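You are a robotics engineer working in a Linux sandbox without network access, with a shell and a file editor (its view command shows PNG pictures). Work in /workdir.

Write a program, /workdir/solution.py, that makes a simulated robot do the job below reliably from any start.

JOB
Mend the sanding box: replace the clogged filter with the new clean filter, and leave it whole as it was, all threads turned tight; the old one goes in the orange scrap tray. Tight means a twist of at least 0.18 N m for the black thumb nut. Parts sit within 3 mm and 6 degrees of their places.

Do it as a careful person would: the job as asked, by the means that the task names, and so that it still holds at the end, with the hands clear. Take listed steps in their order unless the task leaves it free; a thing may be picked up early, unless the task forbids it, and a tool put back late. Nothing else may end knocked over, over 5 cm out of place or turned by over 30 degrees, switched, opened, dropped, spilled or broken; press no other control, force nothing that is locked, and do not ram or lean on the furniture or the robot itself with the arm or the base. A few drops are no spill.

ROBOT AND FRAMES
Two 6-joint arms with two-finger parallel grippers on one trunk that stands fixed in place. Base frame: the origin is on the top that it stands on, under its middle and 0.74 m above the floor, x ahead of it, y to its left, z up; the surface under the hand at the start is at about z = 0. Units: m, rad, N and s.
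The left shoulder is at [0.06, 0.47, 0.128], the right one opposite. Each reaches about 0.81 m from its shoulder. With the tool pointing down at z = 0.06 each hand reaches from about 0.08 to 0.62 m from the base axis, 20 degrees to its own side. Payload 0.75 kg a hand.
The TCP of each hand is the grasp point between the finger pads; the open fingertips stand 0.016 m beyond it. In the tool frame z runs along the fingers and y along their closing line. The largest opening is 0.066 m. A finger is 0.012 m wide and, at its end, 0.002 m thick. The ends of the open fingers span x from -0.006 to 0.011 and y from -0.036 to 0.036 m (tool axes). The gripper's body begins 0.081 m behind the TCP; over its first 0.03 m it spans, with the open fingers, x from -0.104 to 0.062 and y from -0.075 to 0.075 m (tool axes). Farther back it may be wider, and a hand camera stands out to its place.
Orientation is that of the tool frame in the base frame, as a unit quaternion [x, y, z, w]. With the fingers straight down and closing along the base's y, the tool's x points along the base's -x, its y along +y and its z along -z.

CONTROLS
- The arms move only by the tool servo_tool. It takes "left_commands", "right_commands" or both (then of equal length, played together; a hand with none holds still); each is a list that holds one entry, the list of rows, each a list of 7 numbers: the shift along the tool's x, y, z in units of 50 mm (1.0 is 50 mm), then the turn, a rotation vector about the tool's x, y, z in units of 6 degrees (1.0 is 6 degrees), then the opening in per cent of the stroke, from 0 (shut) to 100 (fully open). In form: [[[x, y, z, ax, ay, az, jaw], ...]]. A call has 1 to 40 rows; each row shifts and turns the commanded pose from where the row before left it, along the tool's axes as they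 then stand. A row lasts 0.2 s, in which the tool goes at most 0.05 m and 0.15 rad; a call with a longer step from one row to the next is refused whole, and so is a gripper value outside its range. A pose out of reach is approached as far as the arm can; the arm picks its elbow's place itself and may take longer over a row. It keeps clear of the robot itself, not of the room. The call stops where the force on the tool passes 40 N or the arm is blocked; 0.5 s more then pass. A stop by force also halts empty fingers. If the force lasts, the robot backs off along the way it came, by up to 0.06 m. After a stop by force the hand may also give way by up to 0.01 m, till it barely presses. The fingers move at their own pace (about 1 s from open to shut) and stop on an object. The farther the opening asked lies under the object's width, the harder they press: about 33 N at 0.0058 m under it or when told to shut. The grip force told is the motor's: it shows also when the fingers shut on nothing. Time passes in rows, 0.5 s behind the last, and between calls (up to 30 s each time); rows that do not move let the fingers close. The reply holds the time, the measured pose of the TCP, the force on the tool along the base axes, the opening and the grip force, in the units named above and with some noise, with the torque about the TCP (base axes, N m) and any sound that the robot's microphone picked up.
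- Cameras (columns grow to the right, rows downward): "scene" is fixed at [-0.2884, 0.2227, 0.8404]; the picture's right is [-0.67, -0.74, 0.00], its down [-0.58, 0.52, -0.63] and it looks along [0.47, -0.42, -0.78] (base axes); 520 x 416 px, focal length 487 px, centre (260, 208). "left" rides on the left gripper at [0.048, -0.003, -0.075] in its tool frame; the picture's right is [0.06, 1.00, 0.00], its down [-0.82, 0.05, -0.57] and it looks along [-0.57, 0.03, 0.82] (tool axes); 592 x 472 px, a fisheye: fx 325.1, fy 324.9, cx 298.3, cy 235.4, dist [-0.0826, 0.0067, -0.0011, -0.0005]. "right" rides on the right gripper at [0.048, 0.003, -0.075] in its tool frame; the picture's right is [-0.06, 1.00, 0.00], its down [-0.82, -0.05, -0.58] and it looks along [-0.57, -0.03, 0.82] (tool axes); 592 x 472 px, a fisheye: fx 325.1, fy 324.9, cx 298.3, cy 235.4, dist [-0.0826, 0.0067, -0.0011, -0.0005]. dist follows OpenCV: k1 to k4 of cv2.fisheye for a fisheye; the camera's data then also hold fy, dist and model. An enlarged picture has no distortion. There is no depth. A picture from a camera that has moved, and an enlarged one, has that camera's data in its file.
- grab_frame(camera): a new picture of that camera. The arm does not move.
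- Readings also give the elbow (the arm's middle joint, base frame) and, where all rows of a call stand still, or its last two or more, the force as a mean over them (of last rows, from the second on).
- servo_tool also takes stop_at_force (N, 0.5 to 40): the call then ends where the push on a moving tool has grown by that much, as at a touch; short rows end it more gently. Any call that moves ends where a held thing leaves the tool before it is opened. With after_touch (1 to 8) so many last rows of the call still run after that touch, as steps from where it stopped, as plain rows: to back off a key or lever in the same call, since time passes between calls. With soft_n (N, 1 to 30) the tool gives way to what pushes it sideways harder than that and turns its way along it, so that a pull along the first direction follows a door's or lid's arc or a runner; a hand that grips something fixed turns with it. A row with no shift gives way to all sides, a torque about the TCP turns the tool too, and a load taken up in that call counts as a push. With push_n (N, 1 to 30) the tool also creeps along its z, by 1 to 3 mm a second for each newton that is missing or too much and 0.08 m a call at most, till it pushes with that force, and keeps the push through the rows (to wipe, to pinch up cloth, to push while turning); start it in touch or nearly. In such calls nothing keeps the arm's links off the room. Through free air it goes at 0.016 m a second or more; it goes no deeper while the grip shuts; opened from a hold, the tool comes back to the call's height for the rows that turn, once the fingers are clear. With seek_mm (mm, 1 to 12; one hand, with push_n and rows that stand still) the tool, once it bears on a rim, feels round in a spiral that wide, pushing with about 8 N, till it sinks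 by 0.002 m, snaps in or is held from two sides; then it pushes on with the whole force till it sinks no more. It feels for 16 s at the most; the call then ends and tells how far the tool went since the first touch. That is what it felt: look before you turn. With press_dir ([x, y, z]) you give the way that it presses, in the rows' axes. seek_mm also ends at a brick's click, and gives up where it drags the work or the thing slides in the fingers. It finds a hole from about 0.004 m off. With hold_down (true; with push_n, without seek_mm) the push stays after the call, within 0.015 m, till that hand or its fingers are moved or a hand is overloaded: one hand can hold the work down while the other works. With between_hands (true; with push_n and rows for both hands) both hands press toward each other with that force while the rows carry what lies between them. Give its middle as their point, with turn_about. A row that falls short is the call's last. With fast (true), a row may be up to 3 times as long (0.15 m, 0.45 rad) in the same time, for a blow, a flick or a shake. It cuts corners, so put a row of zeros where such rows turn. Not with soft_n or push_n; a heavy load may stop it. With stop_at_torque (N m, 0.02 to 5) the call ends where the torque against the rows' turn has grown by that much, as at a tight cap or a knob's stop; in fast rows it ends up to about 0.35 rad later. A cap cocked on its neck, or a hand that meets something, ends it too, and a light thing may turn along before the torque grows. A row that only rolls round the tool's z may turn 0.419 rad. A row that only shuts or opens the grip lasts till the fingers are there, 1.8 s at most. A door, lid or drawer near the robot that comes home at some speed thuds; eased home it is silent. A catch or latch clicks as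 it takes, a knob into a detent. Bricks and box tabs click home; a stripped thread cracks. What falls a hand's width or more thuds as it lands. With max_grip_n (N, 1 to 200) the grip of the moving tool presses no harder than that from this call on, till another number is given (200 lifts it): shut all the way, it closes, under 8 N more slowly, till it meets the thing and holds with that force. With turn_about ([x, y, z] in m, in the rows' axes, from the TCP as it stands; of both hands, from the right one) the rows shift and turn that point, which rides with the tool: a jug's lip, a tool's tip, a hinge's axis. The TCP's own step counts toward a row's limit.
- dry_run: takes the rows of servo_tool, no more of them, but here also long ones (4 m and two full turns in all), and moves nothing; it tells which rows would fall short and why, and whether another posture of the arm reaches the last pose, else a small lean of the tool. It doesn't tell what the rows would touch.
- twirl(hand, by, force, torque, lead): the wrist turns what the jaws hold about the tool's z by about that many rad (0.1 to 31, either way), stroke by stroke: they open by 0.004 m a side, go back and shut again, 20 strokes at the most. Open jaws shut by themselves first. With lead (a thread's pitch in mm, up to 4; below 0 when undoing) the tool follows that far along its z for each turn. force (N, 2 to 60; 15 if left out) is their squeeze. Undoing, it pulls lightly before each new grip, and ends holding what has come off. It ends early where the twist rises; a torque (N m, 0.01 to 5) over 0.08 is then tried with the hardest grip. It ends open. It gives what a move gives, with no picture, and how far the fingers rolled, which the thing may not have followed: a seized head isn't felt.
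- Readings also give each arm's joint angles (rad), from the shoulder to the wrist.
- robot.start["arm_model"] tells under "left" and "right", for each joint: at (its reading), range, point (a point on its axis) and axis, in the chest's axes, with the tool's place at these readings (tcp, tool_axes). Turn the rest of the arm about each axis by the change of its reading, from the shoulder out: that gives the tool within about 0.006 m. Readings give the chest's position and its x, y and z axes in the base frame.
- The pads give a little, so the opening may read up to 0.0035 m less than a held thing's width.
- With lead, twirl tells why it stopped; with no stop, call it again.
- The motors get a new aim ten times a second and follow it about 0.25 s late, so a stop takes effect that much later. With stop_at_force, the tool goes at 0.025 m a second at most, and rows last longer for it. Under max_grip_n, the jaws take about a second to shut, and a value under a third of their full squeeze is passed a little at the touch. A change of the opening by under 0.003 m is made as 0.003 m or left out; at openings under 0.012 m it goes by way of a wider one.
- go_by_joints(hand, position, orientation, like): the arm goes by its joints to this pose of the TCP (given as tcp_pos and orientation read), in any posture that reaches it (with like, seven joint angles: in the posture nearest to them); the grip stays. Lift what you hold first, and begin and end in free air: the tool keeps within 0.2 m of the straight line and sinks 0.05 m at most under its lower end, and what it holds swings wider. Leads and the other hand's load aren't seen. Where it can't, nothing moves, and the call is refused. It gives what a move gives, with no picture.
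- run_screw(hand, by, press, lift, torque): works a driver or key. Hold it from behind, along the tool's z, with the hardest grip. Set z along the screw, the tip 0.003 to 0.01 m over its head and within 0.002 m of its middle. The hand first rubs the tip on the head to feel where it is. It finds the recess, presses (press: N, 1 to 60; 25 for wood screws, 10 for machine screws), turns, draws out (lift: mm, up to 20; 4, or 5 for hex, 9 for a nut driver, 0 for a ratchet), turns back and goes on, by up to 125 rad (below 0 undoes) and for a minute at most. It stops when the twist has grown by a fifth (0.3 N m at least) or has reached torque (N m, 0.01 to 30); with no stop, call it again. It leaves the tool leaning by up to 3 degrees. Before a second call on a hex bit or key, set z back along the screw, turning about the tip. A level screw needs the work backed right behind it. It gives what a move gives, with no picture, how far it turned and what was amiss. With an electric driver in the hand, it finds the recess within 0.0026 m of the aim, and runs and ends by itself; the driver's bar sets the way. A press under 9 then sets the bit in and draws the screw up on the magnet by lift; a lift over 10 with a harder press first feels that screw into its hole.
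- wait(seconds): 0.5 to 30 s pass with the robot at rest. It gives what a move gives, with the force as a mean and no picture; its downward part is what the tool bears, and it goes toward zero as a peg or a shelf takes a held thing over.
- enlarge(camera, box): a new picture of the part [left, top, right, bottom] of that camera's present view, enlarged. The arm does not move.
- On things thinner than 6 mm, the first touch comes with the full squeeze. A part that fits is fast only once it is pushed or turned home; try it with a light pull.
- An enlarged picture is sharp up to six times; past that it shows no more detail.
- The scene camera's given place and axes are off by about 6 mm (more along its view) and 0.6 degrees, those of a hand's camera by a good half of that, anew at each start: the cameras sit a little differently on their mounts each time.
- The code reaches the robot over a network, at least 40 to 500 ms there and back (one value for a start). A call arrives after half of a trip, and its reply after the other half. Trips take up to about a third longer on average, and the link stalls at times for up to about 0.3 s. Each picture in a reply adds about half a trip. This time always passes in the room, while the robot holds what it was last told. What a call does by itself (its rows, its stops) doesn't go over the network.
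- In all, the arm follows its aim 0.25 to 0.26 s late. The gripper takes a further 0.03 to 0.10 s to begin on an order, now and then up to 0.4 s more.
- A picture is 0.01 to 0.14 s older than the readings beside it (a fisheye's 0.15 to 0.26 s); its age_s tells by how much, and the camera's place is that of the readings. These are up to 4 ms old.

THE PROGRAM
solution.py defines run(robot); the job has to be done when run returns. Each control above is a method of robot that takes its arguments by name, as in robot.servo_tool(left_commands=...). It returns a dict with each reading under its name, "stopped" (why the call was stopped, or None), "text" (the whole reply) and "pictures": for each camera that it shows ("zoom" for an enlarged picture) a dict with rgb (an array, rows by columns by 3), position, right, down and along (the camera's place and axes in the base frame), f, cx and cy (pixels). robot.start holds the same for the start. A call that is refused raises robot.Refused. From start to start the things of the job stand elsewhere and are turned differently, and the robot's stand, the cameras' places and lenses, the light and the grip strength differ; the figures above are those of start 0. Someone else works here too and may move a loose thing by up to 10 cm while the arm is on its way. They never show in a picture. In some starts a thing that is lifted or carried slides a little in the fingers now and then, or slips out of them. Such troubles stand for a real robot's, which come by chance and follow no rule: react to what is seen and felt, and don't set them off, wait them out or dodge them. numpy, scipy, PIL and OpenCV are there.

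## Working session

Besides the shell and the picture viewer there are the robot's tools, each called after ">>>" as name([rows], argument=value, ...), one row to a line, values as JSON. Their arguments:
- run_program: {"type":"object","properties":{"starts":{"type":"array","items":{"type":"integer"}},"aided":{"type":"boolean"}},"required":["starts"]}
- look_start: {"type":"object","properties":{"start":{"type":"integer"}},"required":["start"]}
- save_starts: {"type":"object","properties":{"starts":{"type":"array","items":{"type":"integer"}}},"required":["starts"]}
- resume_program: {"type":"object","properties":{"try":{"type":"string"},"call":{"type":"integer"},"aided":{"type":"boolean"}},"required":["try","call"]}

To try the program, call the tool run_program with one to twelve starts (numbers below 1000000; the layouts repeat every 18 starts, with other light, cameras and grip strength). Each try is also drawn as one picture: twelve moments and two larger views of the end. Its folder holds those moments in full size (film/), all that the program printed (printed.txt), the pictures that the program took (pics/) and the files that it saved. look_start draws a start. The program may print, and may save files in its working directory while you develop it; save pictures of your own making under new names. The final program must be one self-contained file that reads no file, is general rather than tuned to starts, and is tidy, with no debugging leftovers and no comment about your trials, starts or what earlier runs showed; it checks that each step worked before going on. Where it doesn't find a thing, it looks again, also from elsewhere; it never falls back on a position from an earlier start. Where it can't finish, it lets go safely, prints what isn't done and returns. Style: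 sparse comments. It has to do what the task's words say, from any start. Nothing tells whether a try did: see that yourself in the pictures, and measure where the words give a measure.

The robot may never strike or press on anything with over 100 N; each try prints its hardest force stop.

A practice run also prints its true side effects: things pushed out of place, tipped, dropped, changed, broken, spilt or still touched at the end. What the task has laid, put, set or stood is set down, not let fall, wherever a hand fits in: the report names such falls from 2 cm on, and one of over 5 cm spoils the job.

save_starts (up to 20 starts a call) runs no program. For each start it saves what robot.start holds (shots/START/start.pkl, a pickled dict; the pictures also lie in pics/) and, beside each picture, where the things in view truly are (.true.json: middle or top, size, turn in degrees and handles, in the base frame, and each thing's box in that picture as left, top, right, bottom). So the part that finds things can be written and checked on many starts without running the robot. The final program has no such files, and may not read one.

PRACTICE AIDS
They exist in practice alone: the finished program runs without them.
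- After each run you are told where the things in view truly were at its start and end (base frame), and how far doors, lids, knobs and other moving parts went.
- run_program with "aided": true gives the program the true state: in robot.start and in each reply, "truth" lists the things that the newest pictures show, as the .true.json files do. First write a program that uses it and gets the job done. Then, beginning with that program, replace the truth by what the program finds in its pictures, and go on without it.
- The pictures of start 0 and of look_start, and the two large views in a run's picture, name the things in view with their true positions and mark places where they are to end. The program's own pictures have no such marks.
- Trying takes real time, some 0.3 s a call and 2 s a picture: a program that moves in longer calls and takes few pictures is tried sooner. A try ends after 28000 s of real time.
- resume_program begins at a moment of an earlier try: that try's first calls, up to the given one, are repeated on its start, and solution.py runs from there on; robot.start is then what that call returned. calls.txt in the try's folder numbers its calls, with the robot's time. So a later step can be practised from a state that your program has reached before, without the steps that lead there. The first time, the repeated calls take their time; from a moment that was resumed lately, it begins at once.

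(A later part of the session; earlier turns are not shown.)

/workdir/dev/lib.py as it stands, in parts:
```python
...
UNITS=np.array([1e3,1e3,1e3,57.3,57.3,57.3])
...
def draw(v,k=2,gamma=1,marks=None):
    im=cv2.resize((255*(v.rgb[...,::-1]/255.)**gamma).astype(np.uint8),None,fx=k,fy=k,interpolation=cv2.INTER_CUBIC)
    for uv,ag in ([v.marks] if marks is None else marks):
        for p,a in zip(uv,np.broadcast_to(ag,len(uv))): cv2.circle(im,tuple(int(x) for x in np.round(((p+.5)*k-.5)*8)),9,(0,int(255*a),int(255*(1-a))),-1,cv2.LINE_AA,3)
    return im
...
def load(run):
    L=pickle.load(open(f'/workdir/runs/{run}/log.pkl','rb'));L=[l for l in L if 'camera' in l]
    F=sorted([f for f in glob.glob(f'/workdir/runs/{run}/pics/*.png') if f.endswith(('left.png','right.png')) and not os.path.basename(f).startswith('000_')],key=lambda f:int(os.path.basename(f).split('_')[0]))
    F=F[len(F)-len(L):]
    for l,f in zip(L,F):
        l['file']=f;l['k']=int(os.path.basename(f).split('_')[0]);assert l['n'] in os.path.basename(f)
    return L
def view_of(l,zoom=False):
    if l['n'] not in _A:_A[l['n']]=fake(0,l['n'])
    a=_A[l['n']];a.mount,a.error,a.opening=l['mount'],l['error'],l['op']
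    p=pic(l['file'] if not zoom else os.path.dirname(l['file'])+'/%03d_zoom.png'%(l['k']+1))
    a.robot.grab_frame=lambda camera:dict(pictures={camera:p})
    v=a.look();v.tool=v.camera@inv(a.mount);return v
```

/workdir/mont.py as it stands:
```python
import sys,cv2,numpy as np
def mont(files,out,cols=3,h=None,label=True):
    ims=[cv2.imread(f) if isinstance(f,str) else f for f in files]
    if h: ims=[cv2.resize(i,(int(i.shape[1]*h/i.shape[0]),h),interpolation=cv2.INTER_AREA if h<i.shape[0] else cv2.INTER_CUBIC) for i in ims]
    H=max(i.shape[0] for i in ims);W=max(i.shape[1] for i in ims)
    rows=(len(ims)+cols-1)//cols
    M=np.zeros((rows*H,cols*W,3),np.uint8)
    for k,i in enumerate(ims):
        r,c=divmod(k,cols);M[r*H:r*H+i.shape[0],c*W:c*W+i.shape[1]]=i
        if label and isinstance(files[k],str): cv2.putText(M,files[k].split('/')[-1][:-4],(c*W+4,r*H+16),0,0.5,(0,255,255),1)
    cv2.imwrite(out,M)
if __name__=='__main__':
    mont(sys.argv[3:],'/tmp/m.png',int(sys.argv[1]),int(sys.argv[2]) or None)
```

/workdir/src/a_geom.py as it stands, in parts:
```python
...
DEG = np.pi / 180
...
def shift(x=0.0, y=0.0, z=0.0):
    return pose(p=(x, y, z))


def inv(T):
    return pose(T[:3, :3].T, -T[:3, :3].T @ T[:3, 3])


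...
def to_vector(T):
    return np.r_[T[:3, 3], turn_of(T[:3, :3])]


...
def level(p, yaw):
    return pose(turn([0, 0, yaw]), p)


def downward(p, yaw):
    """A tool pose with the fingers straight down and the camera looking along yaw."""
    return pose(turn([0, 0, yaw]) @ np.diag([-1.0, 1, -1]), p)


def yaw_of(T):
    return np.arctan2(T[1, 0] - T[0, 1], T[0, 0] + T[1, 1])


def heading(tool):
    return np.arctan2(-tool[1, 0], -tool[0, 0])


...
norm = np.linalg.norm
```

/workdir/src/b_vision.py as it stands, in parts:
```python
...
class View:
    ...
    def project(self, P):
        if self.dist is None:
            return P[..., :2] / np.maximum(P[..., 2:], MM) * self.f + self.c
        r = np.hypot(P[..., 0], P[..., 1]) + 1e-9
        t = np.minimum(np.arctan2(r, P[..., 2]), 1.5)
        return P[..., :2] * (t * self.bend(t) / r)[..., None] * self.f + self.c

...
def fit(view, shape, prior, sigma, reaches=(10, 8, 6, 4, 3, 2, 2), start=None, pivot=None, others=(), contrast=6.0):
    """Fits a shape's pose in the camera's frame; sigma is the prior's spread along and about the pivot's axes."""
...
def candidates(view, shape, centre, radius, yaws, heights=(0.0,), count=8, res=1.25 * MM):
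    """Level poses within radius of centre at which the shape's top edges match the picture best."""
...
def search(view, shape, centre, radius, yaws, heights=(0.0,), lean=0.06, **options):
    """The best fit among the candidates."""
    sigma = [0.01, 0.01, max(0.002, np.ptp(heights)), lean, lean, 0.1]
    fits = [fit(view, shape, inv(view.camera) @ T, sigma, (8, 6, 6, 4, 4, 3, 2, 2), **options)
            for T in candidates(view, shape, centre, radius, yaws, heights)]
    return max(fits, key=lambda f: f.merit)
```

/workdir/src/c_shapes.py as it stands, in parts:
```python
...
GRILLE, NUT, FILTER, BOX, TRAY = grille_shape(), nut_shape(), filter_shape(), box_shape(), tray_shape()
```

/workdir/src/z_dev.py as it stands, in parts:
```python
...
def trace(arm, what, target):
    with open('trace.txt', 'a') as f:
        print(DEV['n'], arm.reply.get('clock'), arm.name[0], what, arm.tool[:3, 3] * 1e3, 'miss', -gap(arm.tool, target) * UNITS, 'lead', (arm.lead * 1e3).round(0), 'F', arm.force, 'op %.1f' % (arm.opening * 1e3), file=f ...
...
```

View /tmp/m.png

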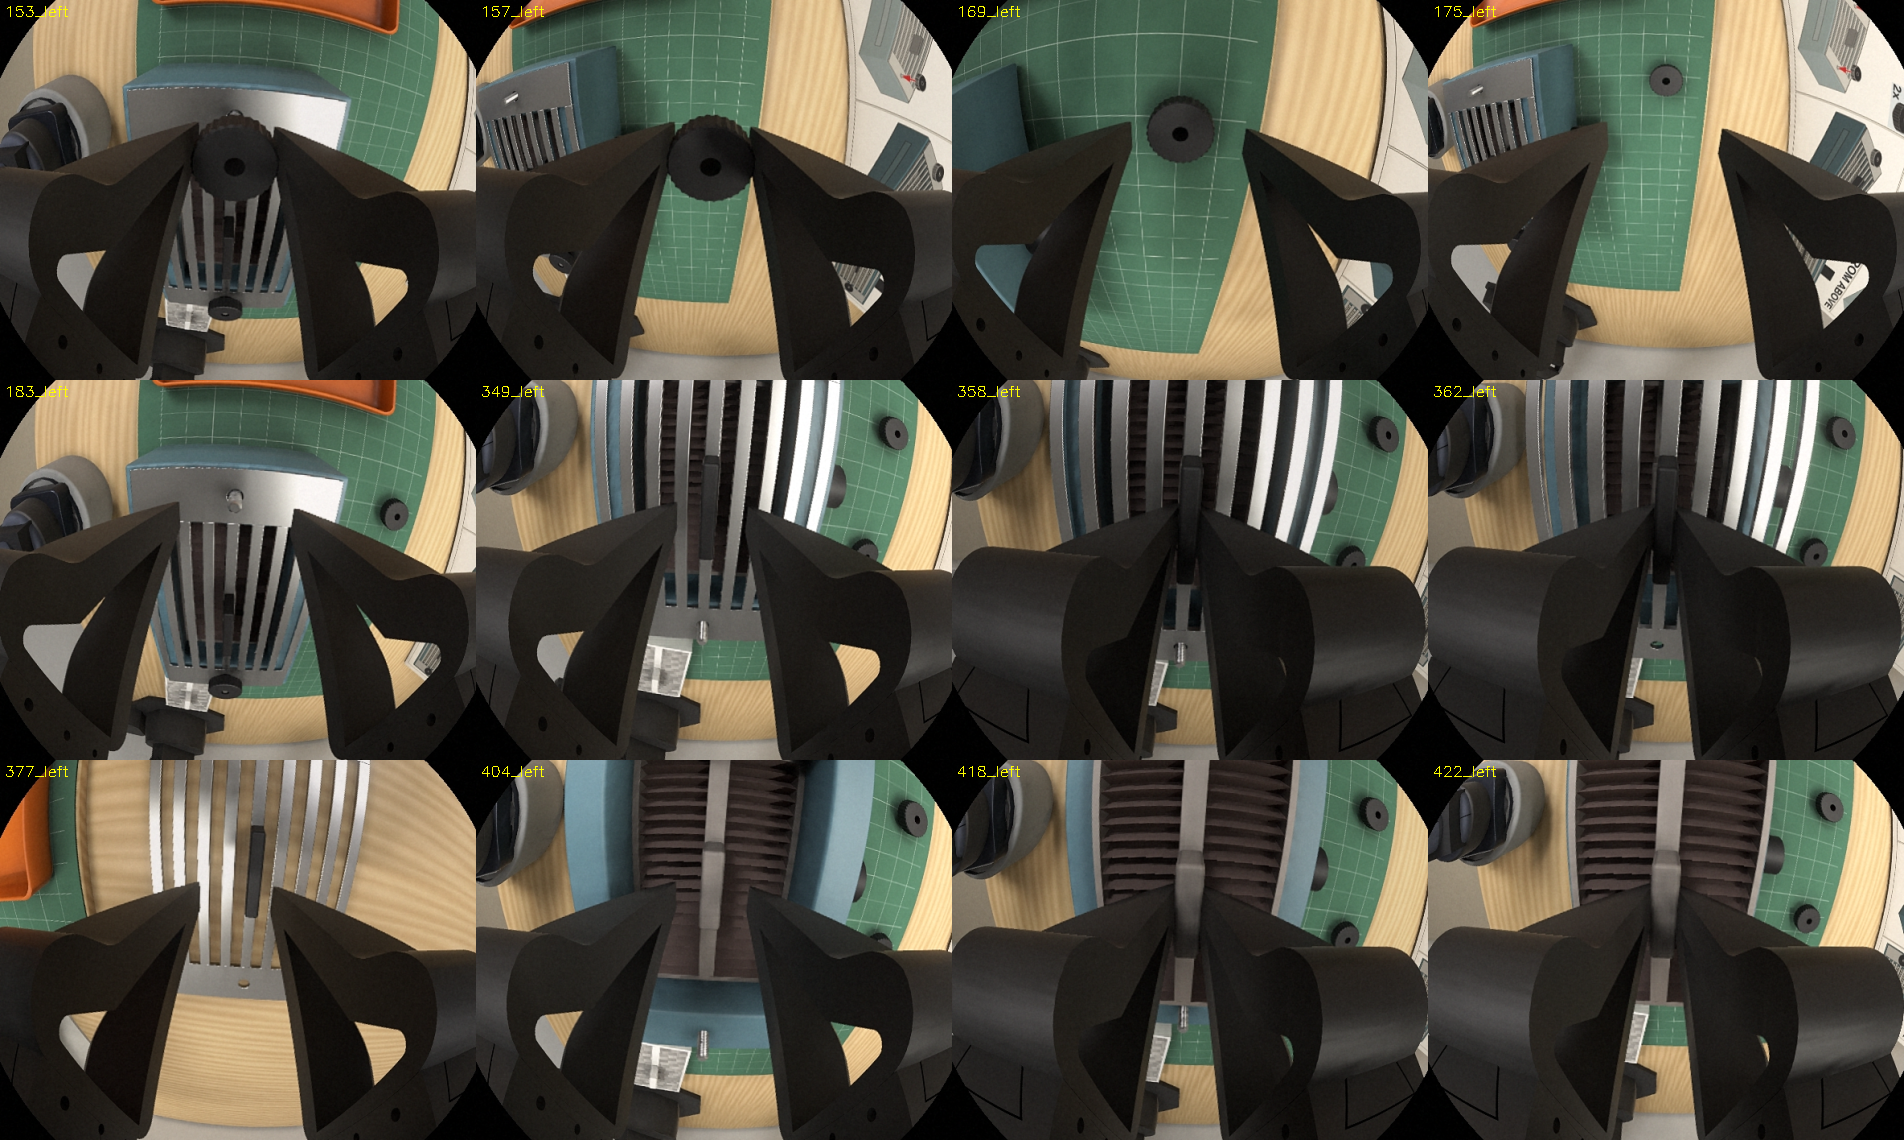

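```bash
cd /workdir; cat > dev/t1.py <<'E'
exec(open('/workdir/dev/lib.py').read())
import re,time
# free-motion forces
for run in ('009_start0','009_start1','009_start7'):
    prev=None;dn=[];up=[]
    for ln in open(f'runs/{run}/trace.txt'):
        a=[np.array(x.split(),float) for x in re.findall(r'\[([^\]]*)\]',ln)]
        p,miss,lead,F=a
        if prev is not None and F[2]<10:
            (dn if p[2]-prev[2]<-1 else up if p[2]-prev[2]>1 else []).append(F[2])
        prev=p
    print(run,np.percentile(dn,[0,5,50,95,100]),np.percentile(up,[0,5,50,95,100]))
# grille on wood with different signs
import copy
G0=copy.deepcopy(GRILLE);G0.edges[:,9]=0
for run in ('009_start0','009_start1','009_start7'):
    L=load(run);S=pickle.load(open(f'runs/{run}/state.pkl','rb'))
    for l in L:
        T=l['camera']@inv(l['mount'])
        if T[1,3]>0.3 and l['call']>20:
            v=view_of(l);out=[]
            held=l['op']<0.01
            P=T@inv(downward([.0038,0,.0195],0)) if held else S['GP']
            for sh in (GRILLE,G0):
                f=max([fit(v,sh,inv(v.camera)@P,[.005]*3+[.03]*3),search(v,sh,P[:3,3],.02,yaw_of(P)+np.arange(-6,7,3)*DEG,(-.005,0,.005))],key=lambda f:f.merit)
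                g=fit(v,sh,f.T@shift(y=.006),[.005]*3+[.03]*3,(3,2,2));h=fit(v,sh,f.T@shift(y=.01225),[.005]*3+[.03]*3,(3,2,2))
                out+=[round(f.share,2),f.count,round(g.share,2),round(h.share,2),to_vector(inv(P)@v.camera@f.T)*UNITS]
            print(run,l['k'],round(T[2,3]*1e3),held,*out)
E
python3 dev/t1.py
```

```text
009_start0 [-3.3  -1.98  0.8   2.14  5.7 ] [-16.6   -3.65  -1.9    1.4    2.1 ]
009_start1 [-3.1 -2.4  0.5  2.3  2.8] [-27.8   -4.55  -2.1    1.65   2.1 ]
009_start7 [-3.  -2.   0.9  2.   8.3] [-16.6   -4.06  -1.6    1.26   3.1 ]
009_start0 366 134 True 0.44 216 0.39 0.32 [-2.25  0.01  1.09  0.09  1.58 -0.27] 0.67 215 0.49 0.51 [-2.28  0.01  1.14  0.14  1.61 -0.07]
009_start0 373 23 True 0.53 212 0.29 0.38 [-2.81  0.25  3.09  2.02  1.92  0.17] 0.64 212 0.42 0.49 [-2.88  0.22  3.23  2.09  2.    0.21]
009_start0 375 24 False 0.55 287 0.27 0.42 [-2.03  5.64  3.98  1.64  1.41  0.26] 0.65 286 0.41 0.52 [-2.08  5.66  4.04  1.65  1.44  0.27]
009_start0 377 62 False 0.61 331 0.31 0.47 [-1.84  7.46  5.25  1.99  1.26  0.5 ] 0.67 331 0.48 0.53 [-1.88  7.48  5.33  2.04  1.28  0.53]
009_start0 379 121 False 0.66 478 0.26 0.51 [-1.94 10.1   6.34  2.1   0.98  1.13] 0.72 478 0.54 0.57 [-1.97 10.12  6.46  2.17  1.02  1.16]
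009_start1 382 133 True 0.45 261 0.34 0.3 [-1.17 -0.07  1.38  0.21  0.15 -0.17] 0.68 262 0.48 0.53 [-1.15 -0.02  1.4   0.18  0.19 -0.12]
009_start1 387 21 True 0.54 257 0.23 0.39 [-1.22 -0.15  1.91 -1.3   1.23 -0.24] 0.67 261 0.47 0.52 [-1.2  -0.12  1.95 -1.31  1.26 -0.22]
009_start1 390 18 False 0.51 290 0.24 0.39 [-1.38  0.21  0.48 -1.02  1.2  -0.35] 0.64 289 0.44 0.52 [-1.39  0.24  0.51 -1.08  1.22 -0.37]
009_start1 392 61 False 0.19 322 0.12 0.13 [-20.99  -6.32   2.93   2.62   2.23  -0.24] 0.23 360 0.22 0.21 [ 0.4  -0.33 -5.15  1.9   0.52  0.08]
009_start1 394 123 False 0.17 423 0.14 0.15 [-13.71  12.2   -0.83   7.15   0.19  -1.05] 0.31 396 0.25 0.26 [-17.82   4.01  12.18  -2.47   1.12  -0.14]
009_start7 329 135 True 0.45 243 0.34 0.29 [-0.81 -0.03 -1.97  0.22  0.45  0.  ] 0.67 243 0.46 0.5 [-0.8  -0.01 -1.91  0.28  0.51  0.01]
009_start7 337 24 True 0.53 230 0.25 0.39 [-2.02  0.05  1.97  0.34  2.45  0.06] 0.63 230 0.41 0.48 [-2.03  0.08  1.98  0.3   2.47  0.05]
009_start7 339 20 False 0.5 264 0.23 0.38 [-0.62 -0.34  3.28  0.21  1.69 -0.15] 0.62 263 0.39 0.49 [-0.62 -0.3   3.29  0.18  1.71 -0.17]
009_start7 341 63 False 0.16 334 0.12 0.12 [ 3.3   0.82 -2.27  2.01  0.89 -0.53] 0.26 308 0.21 0.22 [-13.81  19.52  -2.17   2.2    0.07  -1.12]
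009_start7 344 122 False 0.17 373 0.09 0.14 [  9.73 -16.93   5.63   3.05   3.63  -0.95] 0.22 380 0.19 0.21 [ -2.5  -16.8    6.64   3.39   2.92  -0.47]
```

```bash
cd /workdir; cat > dev/t2.py <<'E'
exec(open('/workdir/dev/lib.py').read())
import time
ims=[]
for run in ('009_start0','009_start1','009_start7'):
    L=load(run);S=pickle.load(open(f'runs/{run}/state.pkl','rb'))
    for l in L:
        T=l['camera']@inv(l['mount'])
        if T[0,3]>0.29 and l['op']>0.035 and abs(T[1,3])<0.2:
            v=view_of(l);P=level(S['spot'][l['n']],heading(T));t=time.time()
            C=candidates(v,NUT,P[:3,3],0.13,[heading(T)],(-.005,.005),8)
            F=sorted([fit(v,NUT,inv(v.camera)@c,[.01,.01,.006,.01,.01,.002],(8,6,6,4,4,3,2,2),contrast=3) for c in C],key=lambda f:-f.merit)
            d=[to_vector(inv(P)@v.camera@f.T)*UNITS for f in F]
            print(run[4:],l['k'],round(T[2,3]*1e3),round(F[0].share,2),F[0].count,d[0][:3],'|',[(round(float(f.share),2),f.count,int(norm(x[:3]))) for f,x in zip(F[1:4],d[1:])],round(time.time()-t,2))
            if l['n']=='left' and T[2,3]>0.05:
                f=fit(v,NUT,F[0].T,[.001]*6,(2,),contrast=3);c=(v.project(f.T[:3,3])*4).astype(int);im=draw(v,4,0.6);im=cv2.copyMakeBorder(im,200,200,200,200,0);ims.append(im[c[1]:c[1]+400,c[0]:c[0]+400])
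mont(ims,'/tmp/m.png',5,300)
E
python3 dev/t2.py
```

```text
start0 166 27 0.63 93 [ 4.5  -0.92 -0.32] | [(0.63, 93, 4), (0.39, 78, 96), (0.32, 83, 91)] 0.06
start0 169 58 0.69 93 [ 3.68 -0.82  2.59] | [(0.69, 93, 4), (0.27, 98, 117), (0.25, 98, 120)] 0.07
start0 173 105 0.75 95 [ 3.36 -0.85  3.96] | [(0.75, 95, 4), (0.3, 98, 122), (0.25, 98, 123)] 0.06
start0 175 179 0.73 101 [ 2.42 -0.27  9.79] | [(0.7, 101, 7), (0.26, 98, 128), (0.26, 97, 133)] 0.06
start0 314 27 0.63 99 [119.38   0.85  -1.12] | [(0.63, 94, 0), (0.63, 94, 0), (0.6, 99, 110)] 0.06
start0 317 57 0.68 95 [-0.42  0.75  1.07] | [(0.67, 95, 1), (0.61, 99, 121), (0.6, 99, 110)] 0.06
start0 320 105 0.68 97 [-1.64  0.93  4.37] | [(0.67, 97, 3), (0.65, 99, 120), (0.63, 99, 113)] 0.06
start0 322 175 0.68 99 [116.73   2.1    1.88] | [(0.67, 99, 120), (0.63, 101, 6), (0.63, 101, 2)] 0.06
start1 159 28 0.56 95 [ 1.23 -0.29 -1.47] | [(0.56, 95, 1), (0.18, 95, 79), (0.15, 90, 75)] 0.06
start1 162 56 0.6 95 [ 0.94 -0.04  2.92] | [(0.6, 95, 3), (0.26, 97, 105), (0.23, 98, 109)] 0.06
start1 166 103 0.64 97 [ 0.83 -1.55  1.38] | [(0.64, 97, 2), (0.23, 97, 123), (0.23, 97, 121)] 0.06
start1 168 176 0.56 101 [ 0.92 -2.1   7.52] | [(0.55, 101, 4), (0.3, 97, 160), (0.24, 97, 119)] 0.06
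start1 324 27 0.66 94 [ 2.06 -0.21  0.34] | [(0.66, 94, 2), (0.61, 100, 113), (0.35, 100, 112)] 0.06
start1 327 55 0.7 94 [2.36 0.53 1.66] | [(0.7, 94, 2), (0.64, 100, 118), (0.63, 100, 122)] 0.06
start1 331 107 0.72 97 [3.09 0.93 2.59] | [(0.72, 97, 3), (0.69, 100, 126), (0.68, 100, 121)] 0.06
start1 333 174 0.73 100 [123.82   1.94   3.59] | [(0.72, 100, 6), (0.72, 100, 5), (0.72, 100, 126)] 0.06
start7 135 29 0.57 94 [-0.25 -0.62  0.45] | [(0.57, 94, 0), (0.26, 97, 100), (0.25, 85, 87)] 0.06
start7 138 61 0.65 95 [-0.36 -1.27  1.57] | [(0.65, 95, 2), (0.26, 80, 82), (0.22, 93, 56)] 0.06
start7 141 105 0.65 95 [-0.09 -1.69  2.06] | [(0.64, 95, 3), (0.26, 98, 124), (0.22, 98, 126)] 0.06
start7 143 176 0.57 101 [-0.28 -1.78  7.27] | [(0.56, 101, 4), (0.27, 97, 120), (0.25, 97, 115)] 0.06
start7 274 27 0.64 95 [ 0.77 -0.41 -0.07] | [(0.64, 95, 0), (0.62, 99, 123), (0.62, 99, 114)] 0.06
start7 277 58 0.68 95 [ 0.38 -0.2   1.73] | [(0.67, 95, 1), (0.64, 99, 116), (0.61, 99, 127)] 0.06
start7 280 104 0.69 97 [ 1.18 -0.12  3.53] | [(0.69, 96, 4), (0.64, 99, 118), (0.64, 99, 126)] 0.06
start7 282 175 0.7 99 [122.43   0.28   2.97] | [(0.69, 99, 126), (0.66, 101, 5), (0.65, 101, 3)] 0.06
```

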